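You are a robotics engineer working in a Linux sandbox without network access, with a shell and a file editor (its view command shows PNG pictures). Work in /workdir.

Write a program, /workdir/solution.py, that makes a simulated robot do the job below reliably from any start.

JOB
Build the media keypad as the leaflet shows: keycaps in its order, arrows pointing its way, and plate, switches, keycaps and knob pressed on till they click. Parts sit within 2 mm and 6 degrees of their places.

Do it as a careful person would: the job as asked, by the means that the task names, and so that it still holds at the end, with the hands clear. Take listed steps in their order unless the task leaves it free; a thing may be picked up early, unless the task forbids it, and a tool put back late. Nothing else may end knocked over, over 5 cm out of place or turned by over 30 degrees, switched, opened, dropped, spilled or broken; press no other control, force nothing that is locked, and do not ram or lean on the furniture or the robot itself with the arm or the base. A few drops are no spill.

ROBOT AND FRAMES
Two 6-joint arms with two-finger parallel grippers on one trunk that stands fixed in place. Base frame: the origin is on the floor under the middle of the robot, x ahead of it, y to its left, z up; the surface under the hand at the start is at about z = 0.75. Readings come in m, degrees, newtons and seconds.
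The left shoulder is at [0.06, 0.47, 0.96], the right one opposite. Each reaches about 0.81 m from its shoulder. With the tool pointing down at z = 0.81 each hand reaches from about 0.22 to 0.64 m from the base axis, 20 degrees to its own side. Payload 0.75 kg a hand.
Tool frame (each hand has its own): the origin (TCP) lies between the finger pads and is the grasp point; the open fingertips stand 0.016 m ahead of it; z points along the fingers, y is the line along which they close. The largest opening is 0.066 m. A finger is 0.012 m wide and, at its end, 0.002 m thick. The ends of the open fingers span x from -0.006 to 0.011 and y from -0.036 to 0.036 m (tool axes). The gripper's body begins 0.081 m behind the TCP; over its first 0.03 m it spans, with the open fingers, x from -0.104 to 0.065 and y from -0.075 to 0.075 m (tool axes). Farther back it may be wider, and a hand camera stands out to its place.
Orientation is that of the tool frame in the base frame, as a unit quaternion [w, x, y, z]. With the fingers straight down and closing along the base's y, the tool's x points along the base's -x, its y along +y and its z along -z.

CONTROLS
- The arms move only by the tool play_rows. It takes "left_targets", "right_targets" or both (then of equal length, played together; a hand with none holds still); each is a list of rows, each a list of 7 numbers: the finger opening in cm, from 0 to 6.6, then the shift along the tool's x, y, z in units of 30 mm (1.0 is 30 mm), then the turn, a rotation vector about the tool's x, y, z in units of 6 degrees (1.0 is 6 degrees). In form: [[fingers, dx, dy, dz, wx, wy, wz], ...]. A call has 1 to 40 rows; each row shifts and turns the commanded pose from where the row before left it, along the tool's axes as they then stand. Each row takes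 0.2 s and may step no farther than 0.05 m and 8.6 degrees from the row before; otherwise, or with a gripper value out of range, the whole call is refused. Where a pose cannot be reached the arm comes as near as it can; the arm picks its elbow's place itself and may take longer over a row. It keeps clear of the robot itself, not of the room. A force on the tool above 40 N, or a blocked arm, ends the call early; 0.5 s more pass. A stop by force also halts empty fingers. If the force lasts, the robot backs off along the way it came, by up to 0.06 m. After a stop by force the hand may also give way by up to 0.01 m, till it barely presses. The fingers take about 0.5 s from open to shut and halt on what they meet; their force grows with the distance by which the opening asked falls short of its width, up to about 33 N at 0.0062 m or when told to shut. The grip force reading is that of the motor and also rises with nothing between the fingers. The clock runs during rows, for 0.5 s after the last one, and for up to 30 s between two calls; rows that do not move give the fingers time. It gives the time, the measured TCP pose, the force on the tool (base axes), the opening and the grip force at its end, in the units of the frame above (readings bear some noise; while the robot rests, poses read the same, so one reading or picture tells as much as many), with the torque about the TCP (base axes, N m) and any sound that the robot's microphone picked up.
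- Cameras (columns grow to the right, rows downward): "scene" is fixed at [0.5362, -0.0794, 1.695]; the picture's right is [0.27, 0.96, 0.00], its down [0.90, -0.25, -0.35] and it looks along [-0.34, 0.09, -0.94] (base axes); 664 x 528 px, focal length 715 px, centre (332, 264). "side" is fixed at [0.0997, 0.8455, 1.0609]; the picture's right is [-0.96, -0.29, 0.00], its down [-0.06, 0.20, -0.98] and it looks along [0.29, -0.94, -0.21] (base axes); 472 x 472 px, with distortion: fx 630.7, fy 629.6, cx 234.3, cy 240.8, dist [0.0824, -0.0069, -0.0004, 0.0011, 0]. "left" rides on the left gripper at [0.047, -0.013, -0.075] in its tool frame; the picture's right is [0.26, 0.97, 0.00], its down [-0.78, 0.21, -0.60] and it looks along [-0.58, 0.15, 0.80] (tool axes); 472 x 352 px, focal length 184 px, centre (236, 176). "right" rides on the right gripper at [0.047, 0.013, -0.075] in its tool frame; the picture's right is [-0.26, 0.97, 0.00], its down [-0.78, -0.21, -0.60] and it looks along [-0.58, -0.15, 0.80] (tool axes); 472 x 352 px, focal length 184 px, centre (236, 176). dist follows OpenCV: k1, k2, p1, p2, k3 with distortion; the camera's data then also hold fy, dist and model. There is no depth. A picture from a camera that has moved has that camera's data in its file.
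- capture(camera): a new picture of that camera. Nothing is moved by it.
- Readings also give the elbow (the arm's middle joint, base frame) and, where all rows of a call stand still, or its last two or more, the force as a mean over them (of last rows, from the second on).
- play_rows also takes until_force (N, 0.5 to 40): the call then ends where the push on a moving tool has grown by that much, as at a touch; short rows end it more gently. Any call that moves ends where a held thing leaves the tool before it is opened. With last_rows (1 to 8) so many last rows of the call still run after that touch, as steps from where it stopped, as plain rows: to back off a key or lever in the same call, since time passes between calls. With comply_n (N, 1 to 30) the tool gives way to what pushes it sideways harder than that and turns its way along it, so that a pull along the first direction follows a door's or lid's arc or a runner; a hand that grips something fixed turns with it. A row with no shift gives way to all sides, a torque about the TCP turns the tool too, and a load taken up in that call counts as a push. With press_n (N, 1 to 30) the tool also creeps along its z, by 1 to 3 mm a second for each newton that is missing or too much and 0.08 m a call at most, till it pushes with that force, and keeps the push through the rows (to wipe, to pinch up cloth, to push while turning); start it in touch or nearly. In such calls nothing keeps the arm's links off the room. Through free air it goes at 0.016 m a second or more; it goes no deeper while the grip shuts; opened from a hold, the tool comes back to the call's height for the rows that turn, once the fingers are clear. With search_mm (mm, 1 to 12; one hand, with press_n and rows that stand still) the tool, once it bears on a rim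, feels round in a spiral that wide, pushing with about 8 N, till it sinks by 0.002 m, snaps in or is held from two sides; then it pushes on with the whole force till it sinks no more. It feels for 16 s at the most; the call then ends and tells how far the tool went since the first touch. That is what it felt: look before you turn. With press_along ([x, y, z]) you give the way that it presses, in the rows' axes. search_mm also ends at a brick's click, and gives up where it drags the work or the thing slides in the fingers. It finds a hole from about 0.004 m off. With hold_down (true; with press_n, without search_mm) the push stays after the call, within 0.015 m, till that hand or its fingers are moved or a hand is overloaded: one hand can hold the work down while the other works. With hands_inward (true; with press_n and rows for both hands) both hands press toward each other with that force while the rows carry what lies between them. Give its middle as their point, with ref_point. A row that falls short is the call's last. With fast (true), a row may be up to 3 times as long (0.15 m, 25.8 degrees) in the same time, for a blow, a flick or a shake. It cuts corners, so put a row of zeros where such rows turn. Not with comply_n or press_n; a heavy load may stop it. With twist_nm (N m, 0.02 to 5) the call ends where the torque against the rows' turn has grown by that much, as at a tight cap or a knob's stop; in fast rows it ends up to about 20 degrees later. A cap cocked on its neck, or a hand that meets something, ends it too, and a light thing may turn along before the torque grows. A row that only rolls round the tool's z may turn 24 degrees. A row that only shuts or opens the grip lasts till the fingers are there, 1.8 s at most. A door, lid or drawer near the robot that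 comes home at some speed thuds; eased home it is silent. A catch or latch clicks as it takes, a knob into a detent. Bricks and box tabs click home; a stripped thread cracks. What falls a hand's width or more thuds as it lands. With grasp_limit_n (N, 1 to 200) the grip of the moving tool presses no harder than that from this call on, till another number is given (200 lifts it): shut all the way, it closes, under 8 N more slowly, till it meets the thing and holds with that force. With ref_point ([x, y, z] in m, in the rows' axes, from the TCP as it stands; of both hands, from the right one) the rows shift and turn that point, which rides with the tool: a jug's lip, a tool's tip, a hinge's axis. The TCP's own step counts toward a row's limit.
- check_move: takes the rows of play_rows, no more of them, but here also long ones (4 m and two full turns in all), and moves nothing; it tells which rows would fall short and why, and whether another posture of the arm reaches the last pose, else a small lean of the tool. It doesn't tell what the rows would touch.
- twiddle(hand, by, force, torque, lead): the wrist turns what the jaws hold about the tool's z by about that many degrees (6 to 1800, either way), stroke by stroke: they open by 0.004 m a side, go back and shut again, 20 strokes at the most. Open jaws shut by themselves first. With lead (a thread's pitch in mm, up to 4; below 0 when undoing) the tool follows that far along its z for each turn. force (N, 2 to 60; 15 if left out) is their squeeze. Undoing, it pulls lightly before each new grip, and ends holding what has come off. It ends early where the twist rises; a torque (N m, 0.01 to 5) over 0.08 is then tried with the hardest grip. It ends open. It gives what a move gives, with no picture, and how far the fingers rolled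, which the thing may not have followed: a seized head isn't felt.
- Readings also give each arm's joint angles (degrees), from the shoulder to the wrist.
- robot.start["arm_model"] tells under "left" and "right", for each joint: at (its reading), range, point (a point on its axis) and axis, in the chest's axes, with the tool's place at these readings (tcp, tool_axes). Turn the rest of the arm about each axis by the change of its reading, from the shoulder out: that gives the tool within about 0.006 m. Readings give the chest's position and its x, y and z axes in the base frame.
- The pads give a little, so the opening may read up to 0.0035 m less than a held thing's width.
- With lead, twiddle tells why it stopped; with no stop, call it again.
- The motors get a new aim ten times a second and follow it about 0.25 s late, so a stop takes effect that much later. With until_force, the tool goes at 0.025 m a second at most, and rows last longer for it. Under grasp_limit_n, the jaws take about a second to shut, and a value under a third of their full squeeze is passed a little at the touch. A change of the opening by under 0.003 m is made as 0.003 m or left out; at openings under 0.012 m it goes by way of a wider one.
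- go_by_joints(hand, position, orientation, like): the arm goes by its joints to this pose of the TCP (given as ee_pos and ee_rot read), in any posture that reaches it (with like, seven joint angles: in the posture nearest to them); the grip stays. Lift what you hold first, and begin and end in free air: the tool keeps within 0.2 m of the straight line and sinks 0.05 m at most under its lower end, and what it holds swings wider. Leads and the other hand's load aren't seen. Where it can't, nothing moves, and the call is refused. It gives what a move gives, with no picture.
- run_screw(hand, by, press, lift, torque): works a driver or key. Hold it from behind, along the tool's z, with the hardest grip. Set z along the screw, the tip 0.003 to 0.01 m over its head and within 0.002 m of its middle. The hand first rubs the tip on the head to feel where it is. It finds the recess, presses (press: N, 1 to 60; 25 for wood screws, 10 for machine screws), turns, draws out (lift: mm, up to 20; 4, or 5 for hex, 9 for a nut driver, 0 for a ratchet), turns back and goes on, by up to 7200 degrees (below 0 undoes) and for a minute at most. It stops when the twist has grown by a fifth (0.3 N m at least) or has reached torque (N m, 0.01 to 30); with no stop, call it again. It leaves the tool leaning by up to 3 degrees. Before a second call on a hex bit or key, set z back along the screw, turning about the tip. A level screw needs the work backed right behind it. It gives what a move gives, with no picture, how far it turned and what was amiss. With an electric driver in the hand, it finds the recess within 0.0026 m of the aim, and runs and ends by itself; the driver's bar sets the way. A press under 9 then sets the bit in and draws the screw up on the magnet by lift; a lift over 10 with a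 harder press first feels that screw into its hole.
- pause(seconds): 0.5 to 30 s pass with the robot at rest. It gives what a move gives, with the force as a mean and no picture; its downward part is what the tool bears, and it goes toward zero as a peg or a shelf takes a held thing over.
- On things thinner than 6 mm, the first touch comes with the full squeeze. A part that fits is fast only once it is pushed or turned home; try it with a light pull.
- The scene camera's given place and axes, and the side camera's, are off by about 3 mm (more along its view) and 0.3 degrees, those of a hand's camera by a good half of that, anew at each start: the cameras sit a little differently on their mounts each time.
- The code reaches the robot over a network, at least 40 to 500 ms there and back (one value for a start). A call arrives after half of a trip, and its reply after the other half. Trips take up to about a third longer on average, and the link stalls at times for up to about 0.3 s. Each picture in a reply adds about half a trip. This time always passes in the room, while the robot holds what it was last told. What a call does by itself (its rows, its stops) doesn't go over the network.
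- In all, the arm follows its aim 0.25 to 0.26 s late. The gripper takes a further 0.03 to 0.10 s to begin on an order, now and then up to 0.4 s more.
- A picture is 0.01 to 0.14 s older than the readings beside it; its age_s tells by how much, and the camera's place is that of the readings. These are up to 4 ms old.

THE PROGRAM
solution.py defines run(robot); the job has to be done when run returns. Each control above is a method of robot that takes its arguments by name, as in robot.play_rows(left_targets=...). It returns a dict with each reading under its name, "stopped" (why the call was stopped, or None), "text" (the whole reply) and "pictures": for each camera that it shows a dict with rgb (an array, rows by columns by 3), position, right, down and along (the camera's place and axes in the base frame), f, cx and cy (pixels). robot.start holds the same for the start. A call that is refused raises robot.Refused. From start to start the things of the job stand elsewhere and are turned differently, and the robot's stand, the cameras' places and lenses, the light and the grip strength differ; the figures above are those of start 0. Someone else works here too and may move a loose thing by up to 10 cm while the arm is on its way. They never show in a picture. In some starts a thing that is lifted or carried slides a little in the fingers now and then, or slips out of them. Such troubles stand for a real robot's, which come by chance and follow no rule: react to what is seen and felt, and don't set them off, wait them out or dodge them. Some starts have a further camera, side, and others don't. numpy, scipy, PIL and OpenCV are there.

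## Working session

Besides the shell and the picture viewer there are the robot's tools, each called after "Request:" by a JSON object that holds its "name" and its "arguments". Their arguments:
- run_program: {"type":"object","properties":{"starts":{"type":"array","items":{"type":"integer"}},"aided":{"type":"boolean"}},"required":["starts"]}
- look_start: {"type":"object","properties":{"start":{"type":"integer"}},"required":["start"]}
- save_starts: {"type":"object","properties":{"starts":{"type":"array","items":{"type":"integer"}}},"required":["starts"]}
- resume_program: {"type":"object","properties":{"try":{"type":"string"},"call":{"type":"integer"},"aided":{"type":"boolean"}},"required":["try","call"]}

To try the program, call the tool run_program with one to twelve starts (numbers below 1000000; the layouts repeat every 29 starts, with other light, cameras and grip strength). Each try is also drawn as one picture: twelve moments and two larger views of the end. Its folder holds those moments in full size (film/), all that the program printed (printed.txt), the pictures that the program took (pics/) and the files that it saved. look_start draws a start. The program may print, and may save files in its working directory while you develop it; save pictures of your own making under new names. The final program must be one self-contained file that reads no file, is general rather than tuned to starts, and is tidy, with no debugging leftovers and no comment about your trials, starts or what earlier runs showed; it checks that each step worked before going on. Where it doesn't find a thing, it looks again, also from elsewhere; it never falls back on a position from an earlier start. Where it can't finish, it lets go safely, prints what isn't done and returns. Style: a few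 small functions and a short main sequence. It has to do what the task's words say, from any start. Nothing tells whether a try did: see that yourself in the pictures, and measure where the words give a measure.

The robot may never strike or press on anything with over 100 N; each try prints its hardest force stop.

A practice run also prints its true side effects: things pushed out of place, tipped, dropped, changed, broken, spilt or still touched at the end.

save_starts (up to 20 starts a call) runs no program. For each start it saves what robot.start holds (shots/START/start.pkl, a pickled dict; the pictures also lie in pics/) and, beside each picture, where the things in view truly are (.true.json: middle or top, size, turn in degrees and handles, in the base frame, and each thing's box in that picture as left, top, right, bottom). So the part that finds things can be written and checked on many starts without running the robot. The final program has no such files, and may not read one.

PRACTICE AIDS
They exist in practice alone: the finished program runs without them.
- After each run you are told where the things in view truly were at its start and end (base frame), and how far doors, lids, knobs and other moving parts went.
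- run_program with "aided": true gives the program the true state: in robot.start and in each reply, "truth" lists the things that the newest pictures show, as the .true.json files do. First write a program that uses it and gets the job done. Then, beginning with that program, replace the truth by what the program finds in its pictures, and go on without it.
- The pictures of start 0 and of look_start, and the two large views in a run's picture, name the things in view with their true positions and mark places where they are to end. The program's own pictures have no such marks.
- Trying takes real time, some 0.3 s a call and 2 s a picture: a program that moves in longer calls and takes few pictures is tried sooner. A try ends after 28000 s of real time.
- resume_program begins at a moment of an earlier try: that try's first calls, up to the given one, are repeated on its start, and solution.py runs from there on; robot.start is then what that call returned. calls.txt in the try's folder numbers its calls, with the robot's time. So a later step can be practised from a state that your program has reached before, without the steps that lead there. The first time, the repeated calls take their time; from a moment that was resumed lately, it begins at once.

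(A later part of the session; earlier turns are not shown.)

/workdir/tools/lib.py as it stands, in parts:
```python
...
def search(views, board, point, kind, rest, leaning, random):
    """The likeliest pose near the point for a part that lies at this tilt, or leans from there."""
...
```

```bash
cd /workdir && cat > tools/t_lat.py <<'EOF'
import sys,glob,re,numpy as np
R=[]
for d in sorted(sum([glob.glob(f'/workdir/runs/{a}*') for a in sys.argv[1:]],[])):
    L=[l.strip() for l in open(d+'/out.txt')]; vec=lambda l:np.array(re.search(r'\[(.*?)\]',l)[1].split(),float); kind=''
    for i,l in enumerate(L):
        if l.startswith('> fit_'): kind='switch' if 'switch' in l else 'cap' if 'cap' in l else 'knob' if 'knob' in l else 'big'
        if l.startswith('< lower') and kind!='big':
            S=[vec(x) for x in L[i-4:i] if x.startswith('slide')][-2:]; F=float(L[i-1].split('F [')[1].strip(']').split()[2]) if L[i-1].startswith('slide') else 0
            nxt=' '.join(L[i+1:i+9]); res='retry' if not L[i+1].startswith(('push','!!','> fit','> insp')) else 'press' if 'press_on' in nxt.split('> fit')[0] else 'click'
            if len(S)==2: R.append((kind,res,float(l.split()[2]),np.hypot(*S[0][:2]),np.hypot(*S[1][:2]),F,d[14:]))
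for k in ('switch','cap','knob'):
    for r in ('click','press','retry'):
        A=sorted([x for x in R if x[:2]==(k,r)],key=lambda x:x[4]); print(k,r,len(A),' '.join('%.1f/%.1f/%.0f'%(x[2],x[4],x[5]) for x in A))
EOF
python3 tools/t_lat.py 040 041
```

```text
switch click 41 1.3/0.1/6 0.9/0.1/9 0.5/0.1/8 1.4/0.1/7 0.8/0.1/5 0.7/0.1/6 1.7/0.1/8 1.4/0.2/8 0.8/0.2/6 0.5/0.2/6 0.1/0.2/9 0.1/0.2/6 0.1/0.2/4 1.3/0.3/3 1.1/0.3/6 0.2/0.4/4 0.9/0.4/7 1.0/0.4/6 0.6/0.4/6 1.5/0.4/5 0.7/0.4/8 2.7/0.4/10 0.9/0.5/3 1.8/0.5/7 1.1/0.5/6 0.3/0.5/4 0.3/0.5/6 2.7/0.5/9 1.5/0.5/4 1.1/0.5/4 0.5/0.6/5 0.7/0.6/7 0.7/0.6/5 -0.3/0.6/4 0.9/0.7/8 2.0/0.8/6 0.9/0.9/10 1.2/0.9/6 0.4/1.0/8 2.4/1.1/6 0.8/1.1/4
switch press 3 1.5/0.0/8 2.2/0.3/17 1.0/0.8/6
switch retry 18 3.4/0.3/8 3.4/0.4/7 5.9/0.6/11 3.8/0.6/15 4.7/0.8/12 4.1/1.1/8 6.1/1.3/14 5.4/1.4/12 4.3/1.4/12 3.7/1.4/8 4.8/1.6/10 7.5/1.6/13 4.4/2.0/10 3.1/2.2/7 3.8/2.3/12 6.3/2.3/14 4.2/2.5/9 5.4/2.8/7
cap click 39 0.8/0.1/5 -0.1/0.2/8 0.3/0.2/6 0.8/0.2/7 1.1/0.2/11 -0.7/0.2/5 -0.3/0.3/6 0.0/0.3/5 0.1/0.4/5 1.1/0.4/3 0.6/0.4/-1 -0.5/0.4/3 -0.6/0.4/5 -0.2/0.4/8 -0.5/0.5/4 0.3/0.5/7 0.4/0.5/6 -0.6/0.5/5 0.1/0.6/5 0.9/0.6/1 1.0/0.6/7 0.4/0.6/6 1.5/0.6/12 0.1/0.7/7 0.5/0.7/4 0.5/0.7/8 -0.3/0.8/4 -0.7/0.8/6 0.6/0.8/9 0.4/0.9/5 0.1/0.9/4 -0.1/0.9/6 -0.1/1.0/5 0.5/1.1/3 -0.0/1.1/5 0.4/1.1/3 -0.2/1.2/5 -1.2/1.5/4 2.0/1.8/8
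cap press 2 1.0/0.8/6 0.9/2.3/8
cap retry 1 6.4/2.0/13
knob click 4 -0.5/0.1/6 0.6/0.3/4 -0.6/0.4/5 -0.0/1.2/6
knob press 4 -0.0/0.8/5 2.8/0.9/11 0.8/1.1/5 0.1/1.5/5
knob retry 0 
```

```bash
cd /workdir && cat > tools/t_seq.py <<'EOF'
import sys,glob,re
for d in sorted(sum([glob.glob(f'/workdir/runs/{a}*') for a in sys.argv[1:]],[])):
    print(d); out=''; n=0
    for l in open(d+'/out.txt'):
        l=l.strip()
        if l.startswith(('> fit_','end')):
            if n>2 or '!' in out: print(out)
            out='  '+' '.join(l.split()[2:6:2]); n=0
        elif l.startswith('> pick_up') or l.startswith('> move_into'):
            m=re.search(r'Thing\((\S+).*\[ *(\S+) +(\S+) +(\S+)\] T(\d+)',l); out+=' | %s%s %s,%s,%s T%s'%('open ' if 'move_into' in l else '',m[1][:3]+('R' if 'right' in l else 'L'),m[2][:-1],m[3][:-1],m[4][:-1],m[5]); n+=1
        elif l.startswith('TROUBLE'): out+=' !'+l[8:40]
        elif l.startswith(('> look_over','> tip','> clear')): out+=' !'+l[2:11]
EOF
python3 tools/t_seq.py 041 | cut -c1-330
```

```text
/workdir/runs/041_start0
  #111 switch | swiR 459,-39,757 T102 | swiR 325,-168,769 T72 | swiL 289,18,768 T0
  #536 red | redR 210,-36,755 T179 | redR 282,-203,770 T100 | redL 343,22,766 T0 !the red keycap is no longer wher
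  #636 knob | knoR 313,-264,758 T179 | knoR 327,-148,772 T90 | knoL 341,26,769 T1
/workdir/runs/041_start1
  #111 switch | swiR 220,-99,757 T102 | swiL 416,49,769 T72 | swiL 270,143,768 T0
  #222 switch | swiR 212,-146,758 T146 | swiL 416,48,769 T73 | swiL 272,148,768 T0
  #312 switch | open swiR 218,-192,757 T102 | swiR 300,7,769 T103 | swiL 324,-31,769 T103 | swiL 409,112,768 T0 !the switch has turned in the fin
  #485 switch | swiR 337,-172,768 T0 | swiL 298,8,768 T0 !the switch is not in the left ha
  #541 switch | swiL 351,11,768 T0 | swiL 409,114,768 T0 | swiL 409,115,768 T0
/workdir/runs/041_start10
  #45 !the circuit board is no longer w
  #217 switch | swiR 362,-69,768 T0 | swiL 333,55,768 T0 | swiL 362,53,768 T0
  #372 switch | open swiL 197,298,758 T145 | swiL 332,47,769 T145 | swiR 381,25,768 T102 | swiL 337,49,768 T0 !the switch has turned in the fin
  #677 white | whiR 202,-59,755 T179 | whiR 279,-59,766 T179 | whiR 279,-65,766 T179 | whiL 281,-59,770 T126 | whiL 260,121,769 T100 | whiL 362,91,766 T0
/workdir/runs/041_start14
  #119 switch | swiL 456,69,757 T101 | swiL 342,171,769 T72 | swiL 323,92,768 T0
  #319 switch | swiR 341,-83,768 T0 | swiL 330,50,768 T0 !the switch has turned in the fin
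  #462 blue | bluL 284,-116,755 T179 | bluL 384,360,770 T106 | bluL 321,81,766 T0
/workdir/runs/041_start17
  #107 switch | swiL 314,29,768 T0 !the switch is no longer where it
  #548 yellow | yelR 442,-263,755 T179 | yelR 315,-164,770 T120 | yelL 343,35,766 T0
  #725 knob | knoR 506,-118,761 T90 | knoL 387,-73,772 T90 | knoL 337,38,769 T1
/workdir/runs/041_start19
  #357 switch | open redR 298,-89,766 T0 !no hand can get at the switch
  #394 switch !no hand can get at the switch
  #413 switch !no hand can get at the switch
  #432 switch !no hand can get at the switch
  #451 switch !no hand can get at the switch
  #470 switch !no hand can get at the switch
/workdir/runs/041_start26
  #139 switch | swiL 479,155,768 T0 !the left arm was stopped: stoppe
  #164 switch | swiR 521,-115,758 T145 | swiL 476,-0,769 T73 | swiL 475,158,768 T0
  #254 switch | swiL 467,200,768 T0 !the switch is not in the left ha
  #384 switch | swiR 528,-46,768 T0 | swiL 475,100,768 T0 | swiL 409,204,768 T0
  #589 white | open whiR 621,-30,755 T179 | whiL 476,91,766 T179 | whiL 440,336,770 T100 | whiL 407,198,766 T0
/workdir/runs/041_start4
  #126 switch | swiR 475,-100,768 T0 | swiL 307,94,768 T0 !the switch has turned in the fin
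  #336 switch | swiR 491,-143,768 T0 | swiL 308,94,768 T0 | swiL 301,124,768 T0 | swiL 301,124,768 T0
  #776 white | whiR 437,-248,755 T179 | whiR 337,-193,770 T124 | whiR 348,-95,770 T100 | whiL 348,133,766 T179 | whiL 415,327,770 T101 | whiL 310,100,766 T0
  #958 red | redR 486,-60,766 T0 | redL 305,99,766 T0 !the red keycap did not click
```

```bash
cd /workdir && cp -r src bak/src_1120 && wc -l src/* && cat src/a_base.py src/b_shapes.py src/c_view.py
```

```text
  118 src/a_base.py
  157 src/b_shapes.py
  135 src/c_view.py
  180 src/d_arm.py
   71 src/e_room.py
   81 src/f_bench.py
   24 src/g_cal.py
  142 src/h_parts.py
  140 src/i_bench.py
  139 src/j_plan.py
  166 src/k_handle.py
  257 src/l_build.py
 1610 total
import itertools
from contextlib import suppress
from dataclasses import dataclass, replace

import cv2
import numpy as np
from scipy.spatial.transform import Rotation

cv2.setNumThreads(1)

MM = 0.001
DEG = np.pi / 180
X, Y, Z = np.eye(3)
MAT_Z = 0.761
TABLE_Z = 0.750


class Trouble(Exception):
    """A step did not work."""


class Stopped(Trouble):
    """The robot ended a move early."""


class Declined(Trouble):
    """The robot did not begin a move."""


# ---------------------------------------------------------------- geometry

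def unit(v):
    return v / (np.linalg.norm(v, axis=-1, keepdims=True) + 1e-12)


def turn(vector):
    """The 4x4 rotation (or a stack of them) for a rotation vector."""
    vector = np.asarray(vector, float)
    pose = np.tile(np.eye(4), vector.shape[:-1] + (1, 1))
    pose[..., :3, :3] = Rotation.from_rotvec(vector.reshape(-1, 3)).as_matrix().reshape(vector.shape + (3,))
    return pose


def shift(vector):
    vector = np.asarray(vector, float)
    pose = np.tile(np.eye(4), vector.shape[:-1] + (1, 1))
    pose[..., :3, 3] = vector
    return pose


def about(axis, angle):
    return turn(np.multiply.outer(angle, axis))


QUARTER_TURNS = about(Z, np.arange(4) * np.pi / 2)
HALF_TURNS = QUARTER_TURNS[::2]


def flat(x, y, z, yaw):
    return shift([x, y, z]) @ about(Z, yaw)


def nudge(six):
    return shift(six[:3]) @ turn(six[3:])


def moved_to(pose, point):
    pose = np.array(pose)
    pose[..., :3, 3] = point
    return pose


def raised(pose, height):
    return shift(height * MM * Z) @ pose


def backed(pose, distance):
    return pose @ shift(-distance * MM * Z)


inv = np.linalg.inv


def rotate(pose, vectors):
    return vectors @ np.swapaxes(pose[..., :3, :3], -1, -2)


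def carry(pose, points):
    points = np.asarray(points, float)
    return rotate(pose, points) + (pose[..., None, :3, 3] if points.ndim > 1 else pose[..., :3, 3])


def rotation_vector(pose):
    return Rotation.from_matrix(pose[..., :3, :3]).as_rotvec()


def yaw_of(pose):
    return np.arctan2(pose[1, 0], pose[0, 0])


def tilt_of(pose):
    return np.arccos(np.clip(pose[..., 2, 2], -1, 1))


def wrap(angle, period=2 * np.pi):
    return (angle + period / 2) % period - period / 2


def gap(a, b):
    """Distance in the plane of the table."""
    return np.linalg.norm(np.asarray(a)[..., :2] - np.asarray(b)[..., :2], axis=-1)


def pointing_down(point, yaw, lean=0.0):
    """A tool pose; it leans about the line along which the fingers close."""
    return shift(point) @ about(Z, yaw) @ about(Y, np.pi + np.asarray(lean))


# ---------------------------------------------------------------- shapes (sizes in mm)

def oblong(length, width=None, x=0.0, y=0.0):
    return np.array([[-1, -1], [1, -1], [1, 1], [-1, 1]]) * [length / 2, (width or length) / 2] + [x, y]


def disc(diameter, x=0.0, y=0.0, corners=20):
    angles = np.arange(corners) * 2 * np.pi / corners
    return diameter / 2 * np.c_[np.cos(angles), np.sin(angles)] + [x, y]


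def at_height(outline, z):
    return np.c_[outline, np.full(len(outline), z)] * MM


def edge(a, b, spacing, normal=Z, other=None, smooth=False):
    """Rows of point, direction, the normals of both faces, and whether it shows only as a contour."""
    count = max(1, round(np.linalg.norm(b - a) / (spacing * MM)))
    points = a + np.outer((np.arange(count) + 1) / (count + 1), b - a)
    rest = np.r_[unit(b - a), normal, normal if other is None else other, smooth]
    return np.c_[points, np.tile(rest, (count, 1))]


def rim(outline, z, spacing=3, normal=Z):
    corners = at_height(outline, z)
    return np.vstack([edge(a, b, spacing, normal) for a, b in zip(corners, np.roll(corners, -1, 0))])


def solid(lower, z0, upper, z1, spacing=3, smooth=False):
    """The edges of a convex body between two outlines."""
    low, high = at_height(lower, z0), at_height(upper, z1)
    faces = unit(np.cross(np.roll(low, -1, 0) - low, high - low))
    return np.vstack([rows for i in range(len(low)) for rows in (
        edge(low[i - 1], low[i], spacing, faces[i - 1], -Z), edge(high[i - 1], high[i], spacing, faces[i - 1], Z),
        edge(low[i], high[i], spacing, faces[i - 1], faces[i], smooth))])


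def finger_edges(side):
    """The outline of one open fingertip, as the hand camera sees it."""
    ends = np.array([(15.5, 50.4, -20), (8.3, 34.8, 15.7), (8.3, 33, 15.7), (-1.5, 33, 15.7), (-14.1, 36.4, -20)])
    ends = ends * [1, side, 1] * MM
    return np.vstack([edge(ends[i], ends[i + 1], spacing, -Z) for i, spacing in ((0, 3), (2, 1.5), (3, 3))])


FINGER_EDGES = np.vstack([finger_edges(-1), finger_edges(1)])
MAT_EDGES = rim(oblong(582, 202), 0, 6)
RACK = oblong(190, 28, 165, -55)
STANDS = [oblong(5.4, 34, x, y) for x, y in ((-257, -45), (-133, -45), (-245, 45), (-145, 45))]
RACK_EDGES = np.vstack([rim(RACK, 6.2, 5)] + [rim(oblong(14.6, x=165 + 36 * i, y=-55), 6.2, 4) for i in range(-2, 3)])
KEY_X, KNOB_X = -16 + 19.05 * np.arange(-2, 3), 52
PIN_HOLES = [disc(4.3, x, corners=8) for x in (-73, 73)]
CASE_RIM = rim(oblong(159.5, 45.5), 13.4)
CASE_EDGES = np.vstack([CASE_RIM] + [rim(disc(5.3, x, y, 10), 19.2) for x in (-30, 30) for y in (-14, 14)])
CIRCUIT_EDGES = np.vstack([rim(outline, 1.6) for outline in [oblong(154.3, 40.2)] + PIN_HOLES]
                          + [rim(oblong(*size, x), 1.6, 2) for x in KEY_X for size in ((3.2, 2.6), (12.7, 12.7), (15.3, 15.3))]
                          + [solid(oblong(12, x=KNOB_X), 1.6, oblong(12, x=KNOB_X), 8, 2)])
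PLATE_EDGES = np.vstack([rim(outline, 5, 2.5) for outline in [oblong(160.3, 46.3), disc(17.8, KNOB_X)] + PIN_HOLES
                         + [oblong(14.05, x=x) for x in KEY_X]])

# Colours as (log red/green, log blue/green), measured from neutral grey.
MINT, WOOD, PLYWOOD = np.array([[-0.2, -0.06], [0.09, -0.24], [0.26, -0.42]])
HUES = dict(blue=(-0.45, 0.5), green=(-0.62, -0.5), yellow=(0.2, -0.95), red=(0.9, -0.05), orange=(0.68, -0.34))
PAINTS = list(HUES) + ["white", "black", "ground"]


def within(outline, points):
    sides, offsets = np.roll(outline, -1, 0) - outline, points[:, None, :2] - outline
    return (sides[:, 0] * offsets[..., 1] >= sides[:, 1] * offsets[..., 0]).all(1)


def face(outline, z, up, paint, marks=(), spacing=1.0):
    """Rows of point, normal times area and paint for a level face that bears marks (outline, paint)."""
    grid = np.stack(np.meshgrid(*[np.arange(-11.5, 12) * spacing] * 2), -1).reshape(-1, 2)
    grid = grid[within(outline, grid)]
    paints = np.full(len(grid), PAINTS.index(paint))
    for shape, ink in marks:
        paints[within(shape, grid)] = PAINTS.index(ink)
    return np.c_[at_height(grid, z), np.tile(up * Z * spacing ** 2, (len(grid), 1)), paints]


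def walls(lower, z0, upper, z1, paint):
    """Rows like those of `face`, for the walls between two outlines."""
    low, high, rows = at_height(lower, z0), at_height(upper, z1), []
    for i in range(len(low)):
        along, up = (low[i] - low[i - 1] + high[i] - high[i - 1]) / 2 / MM, (high[i] - low[i]) / MM
        counts = [int(np.linalg.norm(side) / 1.3) + 1 for side in (along, up)]
        for u, v in itertools.product(*[(np.arange(count) + 0.5) / count for count in counts]):
            point = (1 - v) * (u * low[i] + (1 - u) * low[i - 1]) + v * (u * high[i] + (1 - u) * high[i - 1])
            rows.append([*point, *np.cross(along, up) / np.prod(counts), PAINTS.index(paint)])
    return np.array(rows)


def arrow(back, tip, half):
    return np.array([[back, -half], [tip, 0], [back, half]])[::1 if tip > back else -1]


@dataclass(eq=False)
class Kind:
    """A kind of small part. Its frame lies in the middle of its underside, with x toward the knob's end."""
    name: str
    edges: np.ndarray
    skin: np.ndarray
    marked: np.ndarray      # the face that bears its mark
    aliases: np.ndarray     # the turns of it that only the mark tells apart
    corners: np.ndarray
    width: float
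    middle: float           # the height of its middle
    rests: tuple            # the tilts at which it lies still
    turns: int              # in how many ways it fits its place
    hold: float             # the height of the fingertips on it when it is fitted
    entry: float            # how far above its seat it meets the keypad
    seat: float             # the height of its seat over the underside of the case
    top: float              # the height of the face on which it may be pressed


PROPPED = 100               # the tilt of a keycap that stands on its side, which it does only against a wall


def keycap(colour, ink, symbol, turns):
    body = oblong(18.1), 0, oblong(15.6), 9
    top = face(body[2], 9, 1, colour, [(mark, ink) for mark in symbol])
    edges = [solid(*body, 1.5), rim(oblong(16), 0, 2.5, -Z), rim(disc(5.5, corners=8), 1, 1, -Z)]
    return Kind(colour + " keycap", np.vstack(edges + [rim(mark, 9, 1.5) for mark in symbol]),
                np.vstack([walls(*body, colour), face(body[0], 0, -1, colour), top]), top, QUARTER_TURNS[:4 // turns],
                np.vstack([at_height(*body[:2]), at_height(*body[2:])]), width=18, middle=4.5, rests=(0, PROPPED, 180),
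                turns=turns, hold=2, entry=4.5, seat=31.1, top=9)


def key_switch():
    base, lid, stem = (oblong(12.6), 0, oblong(14.6), 5), (oblong(15.6), 5.2, oblong(13.2), 11.7), (oblong(4), 11.7, oblong(4), 15)
    top = face(lid[2], 11.7, 1, "white", [(oblong(6.2), "orange")])
    edges = [solid(*lid, 1.5), rim(oblong(6.2), 11.8, 1.5), rim(base[0], 0, 1.5, -Z)]
    skin = [walls(*base, "black"), face(base[0], 0, -1, "black"), walls(*lid, "white"), walls(*stem, "orange"), top]
    corners = [at_height(*level) for level in (base[:2], lid[:2], lid[2:], (disc(4.2, corners=4), 15))]
    return Kind("switch", np.vstack(edges), np.vstack(skin), top, QUARTER_TURNS[:1], np.vstack(corners), width=15.6, middle=7,
                rests=(0, 73, 104, 146), turns=4, hold=7.8, entry=5, seat=20.6, top=12)


def knob():
    body = disc(22), 0, disc(22.1), 15.7
    underside = face(body[0], 0, -1, "yellow", [(disc(6.5), "black")], 1.5)
    skin = [walls(*body, "yellow"), face(body[2], 15.7, 1, "yellow", spacing=1.5), underside]
    return Kind("knob", np.vstack([solid(*body, 1.8, True), rim(disc(6.5, corners=10), 0, 1, -Z)]), np.vstack(skin), underside,
                np.array([np.eye(4), shift(15.7 * MM * Z) @ about(Y, np.pi)]),
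                np.vstack([at_height(*body[:2]), at_height(*body[2:])]), width=22, middle=8, rests=(0, 90, 180),
                turns=24, hold=4, entry=12, seat=26.6, top=15.7)


SWITCH, KNOB = key_switch(), knob()
KEYCAPS = [keycap("blue", "white", [arrow(5.2, 0, 4.3), arrow(0, -5.2, 4.3)], 1),
           keycap("green", "white", [arrow(-3.5, 4.7, 4.6)], 1),
           keycap("yellow", "black", [arrow(-5.2, 0, 4.3), arrow(0, 5.2, 4.3)], 1),
           keycap("white", "black", [oblong(7.2)], 4),
           keycap("red", "white", [disc(8)], 4)]
KINDS = [SWITCH, *KEYCAPS, KNOB]


# ---------------------------------------------------------------- pictures

def camera_pose(picture):
    axes = np.array([picture["right"], picture["down"], picture["along"]]).T
    return shift(picture["position"]) @ turn(Rotation.from_matrix(axes).as_rotvec())


class View:
    """A picture with its camera's pose; convex bodies in `blockers` (camera frame) hide parts of it."""

    def __init__(self, picture, pose=None, blockers=()):
        self.pose = camera_pose(picture) if pose is None else pose
        self.focal, self.centre = picture["f"], np.array([picture["cx"], picture["cy"]])
        self.image = cv2.GaussianBlur(picture["rgb"].astype(np.float32), (0, 0), 0.6)
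        self.open = np.zeros(self.image.shape[:2], np.float32)
        self.open[3:-3, 3:-3] = 1
        for corners in blockers:
            self.hide(corners)

    def hide(self, corners):
        hull = cv2.convexHull(self.pixels(corners).clip(-9000, 9000).astype(np.int32))
        cv2.fillConvexPoly(self.open, hull, 0)
        cv2.polylines(self.open, [hull], True, 0, 3)

    def pixels(self, points):
        return self.centre + self.focal * points[..., :2] / np.maximum(points[..., 2:], 4 * MM)

    def project(self, points):
        return self.pixels(carry(inv(self.pose), points))

    def hits(self, pixels, z):
        """Where the rays through these pixels meet the level z."""
        rays = rotate(self.pose, np.insert((pixels - self.centre) / self.focal, 2, 1, axis=-1))
        return self.pose[:3, 3] + rays * (z - self.pose[2, 3]) / np.minimum(rays[..., 2:], -0.01)


def sample(image, pixels):
    grid = pixels.reshape(-1, pixels.shape[-2], 2).astype(np.float32) - 0.5
    parts = [cv2.remap(image, grid[i:i + 30000], None, cv2.INTER_LINEAR) for i in range(0, len(grid), 30000)]
    return np.concatenate(parts).reshape(pixels.shape[:-1] + image.shape[2:])


def any_contrast(change):
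    return np.linalg.norm(change, axis=-1)


def onto_mat(change):
    return 3 * np.maximum(change @ [1, -1, 0], 0)


def seen_edges(view, edges, placed):
    """The edge points that face the camera and are not hidden, with their pixels and normals."""
    points = carry(placed, edges[:, :3])
    one, other = [(rotate(placed, edges[:, i:i + 3]) * unit(points)).sum(1) < -0.02 for i in (6, 9)]
    pixels = view.pixels(points)
    along = unit(view.pixels(points + 0.1 * MM * rotate(placed, edges[:, 3:6])) - pixels)
    keep = np.where(edges[:, 12] > 0, one ^ other, one | other) & (sample(view.open, pixels) > 0.99)
    keep = np.flatnonzero(keep)[np.unique(pixels[keep] // 2.5 @ [1, 1000], return_index=True)[1]]
    return edges[keep, :3], pixels[keep], along[keep] @ [[0, 1], [-1, 0]]


def clearness(change, level):
    return np.tanh(5 * change / (level.mean(-1) + 20))


def nearest_edges(view, pixels, normals, reach, contrast):
    """How far along each normal the picture has an edge, and how clear (0 to 1) that edge is."""
    steps = np.arange(-reach - 1, reach + 1.01, 0.5)
    line = pixels[:, None] + steps[:, None] * normals[:, None]
    side = 0.7 * (normals @ [[0, 1], [-1, 0]])[:, None]
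    profile = (sample(view.image, line + side) + sample(view.image, line - side)) / 2
    slope = contrast(profile[:, 2:] - profile[:, :-2])
    steps = steps[2:-2]
    before, here, after = slope[:, :-2], slope[:, 1:-1], slope[:, 2:]
    clear = clearness(here, profile[:, 2:-2]) * (here >= np.maximum(before, after))
    clear *= sample(view.open, line[:, 2:-2]) > 0.5
    best = np.arange(len(pixels)), np.argmax(clear * np.exp(-1.2 * (steps / reach) ** 2), 1)
    bend = np.minimum(before[best] - 2 * here[best] + after[best], -1e-6)
    return steps[best[1]] + np.clip((before[best] - after[best]) / bend, -1, 1) / 4, clear[best] ** 2


def align(sights, place, spread, reaches, start=None):
    """Finds the numbers x (near zero, within about `spread`) that lay model edges on picture edges.

    `sights` lists (view, edges); place(x) gives each one's model-to-camera transform.
    Returns x and the share of the visible edge points that found their edge.
    """
    spread = np.asarray(spread, float)
    x = np.zeros(len(spread)) if start is None else np.array(start)
    for reach in reaches:
        placed = np.array([place(x + step) for step in np.vstack([0 * x, np.diag(spread) * 1e-4])])
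        rows = [np.zeros((0, len(x) + 2))]
        for i, (view, edges) in enumerate(sights):
            points, pixels, normals = seen_edges(view, edges, placed[0, i])
            if len(points):
                contrast = onto_mat if edges is MAT_EDGES else any_contrast
                slopes = ((view.pixels(carry(placed[1:, i], points)) - pixels) * normals).sum(2).T / 1e-4
                rows.append(np.column_stack([slopes, *nearest_edges(view, pixels, normals, reach, contrast)]))
        rows = np.vstack(rows)
        slopes, offsets, clear, change = rows[:, :-2], rows[:, -2], rows[:, -1], 0 * x
        for _ in range(5):
            miss = offsets - slopes @ change
            weighted = slopes.T * clear / (1 + (miss / (0.25 * reach + 0.2)) ** 2) ** 2 / (0.25 * reach + 0.2) ** 2
            change = np.linalg.solve(weighted @ slopes + np.eye(len(x)), weighted @ offsets - x / spread)
        x = x + change * spread
    return x, (clear * np.exp(-(miss / 0.8) ** 2)).sum() / (len(miss) + 10)


def refine(views, edges, guess, spread, reaches=(8, 6, 4, 3, 2, 1.5), frame=None):
    """The pose near `guess` at which the edges fit the pictures; `spread` is in mm and degrees along `frame`."""
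    frame = guess if frame is None else frame
    nudged = lambda x: frame @ nudge(x) @ inv(frame) @ guess
    x, quality = align([(view, edges) for view in views], lambda x: [inv(view.pose) @ nudged(x) for view in views],
                       np.multiply(spread, [MM, MM, MM, DEG, DEG, DEG]), reaches)
    return nudged(x), quality


def locate(view, edges, guess, spread, frame=None):
    """Like `refine`, but from several starts along the frame's x and y, so that no edge is taken for its neighbour."""
    frame = guess if frame is None else frame
    steps = np.stack(np.meshgrid(*[np.arange(-2.5, 2.51, 0.5 / size) * size for size in spread[:2]], [0]), -1)[:, :, 0]
    poses = frame @ shift(steps * MM) @ inv(frame) @ guess
    points, _, normals = seen_edges(view, edges, inv(view.pose) @ guess)
    if len(points) < 10:
        return guess, 0
    pixels = view.project(carry(poses, points))
    one, other = sample(view.image, pixels + 0.8 * normals), sample(view.image, pixels - 0.8 * normals)
    scores = (clearness(any_contrast(one - other), (one + other) / 2) ** 2).mean(-1).astype(np.float32)
    starts = [poses[peak] for peak in sorted(peaks(scores, 2, 0), key=lambda peak: -scores[peak])[:4]]
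    fits = [refine([view], edges, start, spread, (3, 2, 1.5), frame) for start in starts]
    fits.append(refine([view], edges, guess, spread, (6, 4, 3, 2, 1.5), frame))
    way = lambda pose: (inv(frame) @ pose @ inv(guess) @ frame)[:2, 3] / MM / spread[:2]
    return max(fits, key=lambda fit: fit[1] - 0.01 * (way(fit[0]) ** 2).sum())
```

```bash
cd /workdir && cat src/d_arm.py src/e_room.py
```

```text
# ---------------------------------------------------------------- the arms

UPPER_ARM, FOREARM, HAND = np.array([0.0595, 0, 0.3]), 0.3, 0.1997
LOWEST = np.array([-170, -100, 28, -120, 14, -170]) * DEG
HIGHEST = np.array([170, 66, 170, 120, 122, 170]) * DEG
SAG = np.array([0, -0.95, -0.55, 0, 0, 0]) * DEG
FRICTION = np.array([0.28, 0.62, 0.36, 0.13, 0.1, 0.28]) * DEG
STIFFNESS = np.array([43, 265, 227, 10.4, 37.1, 10.4])
FINGERTIP = np.array([3.5, 0, 16]) * MM
ERROR_SPREAD = np.r_[np.array([1, 1, 1, 2.5, 2.5, 3]) * DEG, [2 * MM] * 3, [0.15 * DEG] * 3, 6 * MM, 6 * MM, 2 * MM]


def finger_corners(side, width):
    """The corners of one finger in the tool frame."""
    profile = [(-1.5, 0, 16), (8.5, 0, 16), (-1.5, 2.5, 16), (8.5, 2.5, 16), (-22, 5, -40), (31, 5, -36),
               (-20, 31, -42), (21, 28, -38), (-22, 5, -80), (24, 5, -80), (-22, 33, -80), (33, 33, -55)]
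    return (np.array(profile) * MM + [0, width / 2, 0]) * [1, side, 1]


def rows_needed(poses):
    """Into how many rows the way through these evenly spaced poses has to be split."""
    steps = inv(poses[:-1]) @ poses[1:]
    sizes = np.linalg.norm(steps[:, :3, 3], axis=1) / (45 * MM), np.linalg.norm(rotation_vector(steps), axis=1) / (8 * DEG)
    return int(np.max(sizes) * len(steps)) + 1


class Arm:
    """One arm. Its poses are true ones: the readings corrected by the errors that `calibrate` finds."""

    def __init__(self, robot, side):
        self.robot, self.side = robot, side
        model = robot.start["arm_model"][side]
        self.shoulder = np.add(model["point"][1], robot.start["chest position"])
        self.handed = np.sign(model["axis"][0][2])
        self.error = np.zeros(15)           # joint offsets, camera mount, shift against the board
        self.lead = np.array([SAG - FRICTION, SAG + FRICTION])      # of the aim, for joints that turn down and up
        self.read(robot.start)
        self.aim, self.grip, self.clicks = self.joints.copy(), self.width, 0
        self.part, self.held = None, None   # what is in the hand, and its pose in the tool frame
        self.mount = inv(self.forward(self.joints)) @ camera_pose(robot.start["pictures"][side])

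    def forward(self, q):
        a = np.moveaxis(q, -1, 0)
        return (shift(self.shoulder) @ about(Z, a[0]) @ about(Y, a[1]) @ shift(UPPER_ARM) @ about(Y, a[2])
                @ shift(FOREARM * Z) @ about(Z, a[3]) @ about(Y, a[4]) @ shift(HAND * Z) @ about(Z, a[5]))

    def inverse(self, pose):
        x, y, z = np.moveaxis(pose[..., :3, 3] - HAND * pose[..., :3, 2] - self.shoulder, -1, 0)
        upper, crank = np.linalg.norm(UPPER_ARM), np.arctan2(UPPER_ARM[0], UPPER_ARM[2])
        bend = np.arccos(np.clip((x * x + y * y + z * z - upper ** 2 - FOREARM ** 2) / (2 * upper * FOREARM), -1, 1))
        swing = np.arctan2(y, x)
        pitch = np.arctan2(np.hypot(x, y), z) - np.arctan2(FOREARM * np.sin(bend), upper + FOREARM * np.cos(bend))
        wrist = about(Y, -pitch - bend) @ about(Z, -swing) @ pose
        return np.stack([swing, pitch - crank, bend + crank, np.arctan2(wrist[..., 1, 2], wrist[..., 0, 2]),
                         tilt_of(wrist), np.arctan2(wrist[..., 2, 1], -wrist[..., 2, 0])], -1)

    def true_pose(self, q, error=None):
        error = self.error if error is None else error
        return shift(error[12:]) @ self.forward(q + error[:6])

    def true_mount(self, error=None):
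        error = self.error if error is None else error
        return shift(error[6:9]) @ self.mount @ turn(error[9:12])

    def joints_for(self, pose):
        return self.inverse(shift(-self.error[12:]) @ pose) - self.error[:6]

    def reaches(self, pose):
        q = self.joints_for(pose)
        return ((q > LOWEST) & (q < HIGHEST)).all(-1)

    @property
    def pose(self):
        return self.true_pose(self.joints)

    def read(self, reply):
        w, *xyz = reply[self.side + "_ee_rot"]
        self.joints = self.inverse(shift(reply[self.side + "_ee_pos"]) @ turn(Rotation.from_quat([*xyz, w]).as_rotvec()))
        self.width, self.force = reply[self.side + "_width"], np.array(reply[self.side + "_wrist_force"])
        self.reply = reply

    def snap(self):
        """A picture of the hand camera, and the joints at which it was taken."""
        picture = self.robot.capture(camera=self.side)["pictures"][self.side]
        return picture, self.joints

    def view(self, picture, q):
        fingers = [carry(inv(self.true_mount()), finger_corners(side, self.width)) for side in (-1, 1)]
        return View(picture, self.true_pose(q) @ self.true_mount(), fingers)

    def look(self):
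        return self.view(*self.snap())

    def aim_for(self, q, sense=0):
        """The aim that brings the joints to q against weight and friction, when they turn in this sense (-1 to 1)."""
        reach = gap(backed(self.forward(q), HAND / MM)[..., :3, 3], self.shoulder)
        load = 1 + np.multiply.outer((reach - 0.4) / 0.55, [0, 1, 1, 0, 0, 0])
        return q + load * (self.lead.mean(0) + sense * (self.lead[1] - self.lead[0]) / 2)

    def order(self, control, aim, **arguments):
        """Calls one of the robot's controls that leaves the joints with this aim."""
        try:
            reply = control(**arguments)
        except self.robot.Refused as refusal:
            raise Declined(f"the {self.side} arm refused a move: {refusal}")
        self.read(reply)
        self.clicks += any(sound in reply["text"] for sound in ("snap", "click"))
        self.aim = self.joints if reply["stopped"] else aim
        if reply["stopped"]:
            raise Stopped(f"the {self.side} arm was stopped: {reply['stopped']}")

    def swing(self, q):
        """Goes to these joint angles, all joints together."""
        aim = self.aim_for(q)
        pose, d = self.forward(aim), aim / DEG * [self.handed, 1, 1, self.handed, 1, self.handed]
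        *xyz, w = Rotation.from_matrix(pose[:3, :3]).as_quat()
        self.order(self.robot.go_by_joints, aim, hand=self.side, position=pose[:3, 3].tolist(), orientation=[w, *xyz],
                   like=[*d[:2], 0, *d[2:]])

    def play(self, aims):
        """Plays rows through these joint aims, with more rows between those that lie far apart."""
        path = [self.aim]
        for aim in aims:
            path += list(np.linspace(path[-1], aim, rows_needed(self.forward(np.linspace(path[-1], aim, 9))) + 1)[1:])
        for first in range(0, len(path) - 1, 40):
            poses = self.forward(np.array(path[first:first + 41]))
            steps = inv(poses[:-1]) @ poses[1:]
            rows = np.c_[np.full(len(steps), self.grip * 100), steps[:, :3, 3] / 0.03, rotation_vector(steps) / (6 * DEG)]
            self.order(self.robot.play_rows, path[first + len(steps)], **{self.side + "_targets": rows.tolist()})

    def slide(self, goal, step=15 * MM):
        """Goes straight to the goal."""
        start = self.pose
        swivel, way = rotation_vector(goal @ inv(start)), goal[:3, 3] - start[:3, 3]
        count = int(np.clip(np.ceil(max(np.linalg.norm(way) / step, np.linalg.norm(swivel) / (6 * DEG))), 1, 39))
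        share = np.linspace(0, 1, count + 1)[:, None]
        path = self.joints_for(moved_to(turn(share * swivel) @ start, start[:3, 3] + share * way))
        self.play(self.aim_for(path[1:], np.clip(np.diff(path, axis=0) * count / (0.1 * DEG), -1, 1)))

    def settle(self, goal, onward, within=0.7 * MM):
        """Comes to rest at the goal with each joint turning as it will on its way onward, and learns from each miss."""
        q = self.joints_for(goal)
        way = self.joints_for(moved_to(goal, goal[:3, 3] + 4.5 * MM * onward)) - q
        sense = np.sign(way + np.array([1, 0, 0, 1, 0, 1]) * 0.1 * DEG)
        back = q - 0.7 * way - sense * 0.25 * DEG
        for gain in (0.8, 0.6, 0.6, 0.6, 0.6):
            self.play([self.aim_for(back, -1.3 * sense)] * 2 + list(self.aim_for(np.linspace(back, q, 4)[1:], sense)))
            self.lead += gain * np.clip(q - self.joints, -DEG, DEG) * np.where([sense < 0, sense > 0], 1, 0.3)
            if np.linalg.norm((goal - self.pose)[:3, 3] * [1, 1, 0.6]) < within:
                break

    def push(self, rest, force, rows=4):
        """Aims the soft joints past `rest` so that the fingertips press straight down with this force."""
        tips = carry(self.true_pose(rest + np.vstack([np.zeros(6), np.eye(6) * 1e-4])), FINGERTIP)
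        aim = self.aim_for(rest) - force * (tips[1:, 2] - tips[0, 2]) / 1e-4 / STIFFNESS
        self.play(np.linspace(self.aim, aim, rows + 1)[1:])

    def set_grip(self, width):
        self.grip = width
        self.play([self.aim])

    def holds(self):
        return self.part is not None and self.part.width - 3.6 < self.width / MM < self.part.width + 1.5

    def check_hold(self):
        if not self.holds():
            raise Trouble(f"the {self.part.name} is not in the {self.side} hand as it should be")

    def take(self, part, pose):
        """Shuts the fingers on the part that lies at this pose; they centre it between them."""
        self.set_grip(0)
        held = inv(self.pose) @ pose
        self.part, self.held = part, shift(-carry(held, part.corners.mean(0)) * Y) @ held
        self.check_hold()

    def release(self):
        part, self.part = self.part, None
        self.set_grip((part.width + 11) * MM)


# ---------------------------------------------------------------- keeping clear of things

MARGINS = np.array([-2, 0, 1, 2, 3, 5, 8, 12])
LEAFLET_LEAN = 27 * DEG


def along_outline(outline, spacing):
    return np.vstack([np.linspace(a, b, int(np.linalg.norm(b - a) / spacing) + 1, endpoint=False)
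                      for a, b in zip(outline, np.roll(outline, -1, 0))])


def hand_points(width):
    """Points all over a hand whose fingers stand `width` apart; those of its body lie a little outside it."""
    layers = []
    for z in (16, 12, 8, 4, 0, -7, -14, -22, -31, -40, -60):
        back, front, thick = [np.interp(z, (-40, -20, 16), sizes) for sizes in ((-22, -14, -1.5), (31, 16, 8.5), (31, 18, 2))]
        layers += [(oblong(front - back, thick, (front + back) / 2, side * (width / MM + thick) / 2), z, 9 - z / 2)
                   for side in (-1, 1)]
    for outline, levels in ((oblong(58, 158), (-77, -102)), (oblong(28, 56, 55), (-66, -92)),
                            (oblong(60, 70, -78), (-91, -138)), (disc(100, corners=12), (-130, -170, -220))):
        layers += [(outline, z, 16) for z in levels]
    return np.vstack([at_height(along_outline(outline, max(spacing, 5)), z) for outline, z, spacing in layers])


class Relief:
    """How high things stand around the board, with their outlines widened by each of MARGINS (mm)."""

    ORIGIN = np.array([450, 600])

    def __init__(self, board, leaflet, blocks):
        self.to_board = inv(board)
        x, y = np.meshgrid(np.arange(-450, 600) * MM, np.arange(-600, 400) * MM)
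        (ax, ay, _, a), (bx, by, _, b) = (inv(leaflet) @ board)[:2]
        behind, beside = bx * x + by * y + b, abs(ax * x + ay * y + a)
        height = (TABLE_Z + (beside < 0.215) * np.clip(behind / np.tan(LEAFLET_LEAN), 0, 0.27)).astype(np.float32)
        for pose, outline, top in blocks:
            cover = np.zeros(height.shape, np.uint8)
            cv2.fillConvexPoly(cover, self.cells(carry(pose, at_height(outline, 0))), 1)
            np.maximum(height, pose[2, 3] + top * MM, out=height, where=cover > 0)
        self.heights = {margin: (cv2.dilate if margin > 0 else cv2.erode)(height, cv2.getStructuringElement(
            cv2.MORPH_ELLIPSE if margin < 5 else cv2.MORPH_RECT, (2 * abs(margin) + 1,) * 2)) for margin in MARGINS}

    def cells(self, points):
        return (carry(self.to_board, points)[..., :2] / MM + self.ORIGIN + 0.5).astype(np.int32)

    def tops(self, points, margins):
        column, row = np.moveaxis(self.cells(points).clip(0, [1049, 999]), -1, 0)
        return [self.heights[margin].take(row * 1050 + column) for margin in margins]

    def room(self, points):
        """The widest margin that each set of points keeps, or -9 where it runs into something."""
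        return np.r_[-9, MARGINS][sum((points[..., 2] > top).all(-1) for top in self.tops(points, MARGINS))]


def travel(arm, goal, relief):
    """Takes the hand and what it holds to the goal, as low as is safe."""
    points, routes = hand_points(arm.grip), []
    if arm.part:
        points = np.vstack([hand_points(arm.width), carry(arm.held, arm.part.corners)])
    for rise, pull in ((0, 0), (15, 0), (35, 0), (35, 40), (70, 20), (70, 90), (120, 60), (120, 150)):
        lifted = [shift(rise * MM * Z + pull * MM * unit(arm.shoulder - pose[:3, 3])) @ pose for pose in (arm.pose, goal)]
        stops = np.clip([arm.joints, *arm.joints_for(np.array(lifted + [goal]))], LOWEST, HIGHEST)
        path = np.vstack([np.linspace(a, b, count) for a, b, count in zip(stops, stops[1:], (5, 30, 5))])
        rooms = [relief.room(carry(arm.true_pose(path), points) - sag * MM * Z) for sag in (2, 12)]
        routes.append((np.sum((12 - np.array(rooms)) ** 2 * [[4], [1]]) + rise + pull, rise, stops))
    _, rise, stops = min(routes, key=lambda route: route[0])
    arm.play(arm.aim_for(stops[1 if rise else 3:]))
    with suppress(Declined):
        arm.swing(stops[-1])            # rows add up small errors, and this clears them
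```

```bash
cd /workdir && cat src/f_bench.py src/g_cal.py
```

```text
# ---------------------------------------------------------------- finding the board and calibrating

def top_view(view, image, frame, half, pixel):
    """The plane z = 0 of `frame` as seen from above, and the frame's x, y of each of its pixels."""
    grid = np.stack(np.meshgrid(*[np.arange(-h, h, pixel) for h in half]), -1)
    pixels = view.project(carry(frame, np.insert(grid, 2, 0, axis=-1).reshape(-1, 3))).reshape(grid.shape)
    return sample(image * view.open, pixels), grid


def find_board(view):
    """The pose of the project board: its x runs to the robot's right, its y away from the robot."""
    found, (red, green, _) = [], np.moveaxis(view.image, -1, 0)
    for yaw in np.arange(-110, -69, 2) * DEG:
        frame = flat(0.4, 0.1, MAT_Z, yaw)
        mint, grid = top_view(view, np.clip((green - red) / (green + 40), -0.2, 0.2), frame, (0.65, 0.4), 3 * MM)
        pattern = np.pad(np.pad(np.zeros((55, 182), np.float32), 6, constant_values=1), 6, constant_values=-0.9)
        _, best, _, (column, row) = cv2.minMaxLoc(cv2.filter2D(mint, -1, pattern, borderType=cv2.BORDER_CONSTANT))
        found.append((best, frame @ shift([*grid[row, column], 0])))
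    guess = max(found, key=lambda item: item[0])[1]
    place = lambda x: [inv(view.pose) @ guess @ flat(x[0], x[1], 0, x[2])]
    x, _ = align([(view, MAT_EDGES)], place, [0.01, 0.01, 2 * DEG], (6, 4, 2))
    x, quality = align([(view, MAT_EDGES), (view, RACK_EDGES)], lambda x: place(x) * 2, [0.01, 0.01, 2 * DEG], (2, 1.5), x)
    return guess @ flat(x[0], x[1], 0, x[2]), quality


def find_leaflet(view, board):
    """The pose of the middle of the leaflet's foot, at the height of the mat."""
    x, y = np.array([(x, 0) for x in range(-200, 201, 5)] + [(x, y) for x in (-210, 210) for y in range(5, 60, 3)]).T
    border = np.c_[x, y * np.sin(LEAFLET_LEAN), y * np.cos(LEAFLET_LEAN) - 11] * MM
    inward = np.where((y > 0)[:, None], -np.sign(x)[:, None] * X, Y) * 2 * MM
    dx, dy, yaw = np.mgrid[-24:25:3, -12:13, -4:4.1:0.5].reshape(3, -1)
    poses = board @ shift(np.c_[dx, dy + 132, 0 * dx] * MM) @ about(Z, yaw * DEG)
    bluish = np.log((view.image[..., 2] + 5) / (view.image[..., 0] + 5))
    step = sample(bluish, view.project(carry(poses, border + inward))) - sample(bluish, view.project(carry(poses, border - inward)))
    return poses[np.argmax(step.clip(-0.3, 0.3).sum(1) - np.hypot(dx, 3 * dy) / 30)]


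def spot_long_part(view, board, edges, height):
    """Where the picture shows something like these edges, with their frame this high over the mat: pairs of pose and quality."""
    level = np.median(edges[:, 2])
    frame, pixel, flat_edges = raised(board, height) @ shift(level * Z), 1.5 * MM, edges[abs(edges[:, 2] - level) < 6 * MM]
    tops = [top_view(view, view.image[..., colour], frame, (0.39, 0.17), pixel) for colour in range(3)]
    slopes = np.array([np.gradient(np.log(top + 20)) for top, _ in tops])
    lines = ((slopes[:, 1] + 1j * slopes[:, 0]) ** 2).sum(0)
    lines = [cv2.GaussianBlur(half / (abs(lines) + 0.03), (0, 0), 0.7) for half in (lines.real, lines.imag)]
    yaws, scores = np.arange(0, 360, 2) * DEG, []
    for spin in about(Z, yaws):
        column, row = np.round(rotate(spin, flat_edges[:, :3])[:, :2] / pixel).astype(int).T + 58
        pattern = np.zeros((117, 117), complex)
        np.add.at(pattern, (row, column), -(rotate(spin, flat_edges[:, 3:6]) @ [1, 1j, 0]) ** 2)
        scores.append(sum(cv2.filter2D(image, -1, half, borderType=cv2.BORDER_CONSTANT)
                          for image, half in zip(lines, (pattern.real, pattern.imag))))
    best, yaws = np.max(scores, 0), yaws[np.argmax(scores, 0)]
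    guesses = [frame @ flat(*tops[0][1][peak], -level, yaws[peak]) for peak in sorted(peaks(best, 2, 0), key=lambda peak: -best[peak])[:30]]
    return [refine([view], edges, guess @ half_turn, (2, 2, 0.1, 0.1, 0.1, 1.5), (3, 2, 1.5)) for guess in guesses for half_turn in HALF_TURNS]


def peaks(image, radius, least):
    return list(zip(*np.nonzero((image >= cv2.dilate(image, np.ones((2 * radius + 1,) * 2))) & (image > least))))


def fit_errors(arm, shots, board, marks):
    """Finds the arm's errors from hand-camera pictures of its fingertips, the board and `marks` (edges, rough pose)."""
    views, joints = [arm.view(*shot) for shot in shots], np.array([q for _, q in shots])
    fingers = View(dict(shots[0][0], rgb=np.percentile([picture["rgb"] for picture, _ in shots], 80, axis=0)))
    marks = [(MAT_EDGES, board), (RACK_EDGES, board)] + marks
    spread = np.r_[ERROR_SPREAD, [0] * 6, [3 * MM, 3 * MM, DEG] * (len(marks) - 2)]
    sights = [(fingers, FINGER_EDGES)] + [(view, edges) for edges, _ in marks for view in views]

    def place(x):
        cameras = inv(arm.true_pose(joints, x[:15]) @ arm.true_mount(x[:15]))
        poses = [pose @ flat(dx, dy, 0, yaw) for (_, pose), (dx, dy, yaw) in zip(marks, x[15:].reshape(-1, 3))]
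        return np.concatenate([[inv(arm.true_mount(x[:15]))]] + [cameras @ pose for pose in poses])

    x = np.zeros(len(spread))
    for count, reaches in ((1, (12, 9, 6, 4, 2)), (1 + len(views), (35, 30, 25, 18, 12, 8, 5)),
                           (len(sights), (10, 7, 5, 4, 3, 2, 2, 1.5))):
        x, quality = align(sights[:count], place, spread + 1e-9, reaches, x)
    return x[:15], quality


def parking(arm):
    return pointing_down([0.24, np.sign(arm.shoulder[1]) * 0.47, 1.0], 0)


def calibrate(arm, board, marks):
    """Looks at the board from several sides and learns how the arm's readings are off."""
    side, shots, arm.error = np.sign(arm.shoulder[1]), [], 0 * arm.error
    stops = [(200, -70, 150, 0, 0), (180, -30, 110, -60, 20), (180, -30, 100, 60, -10), (70, -60, 120, 50, 15),
             (70, -40, 100, -50, -10), (0, -70, 150, 0, 25), (0, -20, 100, 70, 0), (-80, -50, 110, -30, 10),
             (130, -50, 90, -85, 0), (130, -40, 130, 20, -15)]
    for along, across, height, yaw, lean in stops:
        point = carry(board, np.array([-side * (along + 40 * (side < 0)), across, height]) * MM)
        out = (point - arm.shoulder) * [1, 1, 0]
        point -= unit(out) * max(0, np.linalg.norm(out) - 0.53)
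        point[0] = np.clip(point[0], 0.26, 1)
        goal = pointing_down(point, np.arctan2(out[1], out[0]) + yaw * DEG, -lean * DEG)
        if arm.reaches(goal):
            arm.swing(arm.joints_for(goal))
            shots.append(arm.snap())
    arm.error, quality = fit_errors(arm, shots, board, marks)
    if quality < 0.3:
        raise Trouble(f"the {arm.side} hand's camera does not show the board as expected")
```

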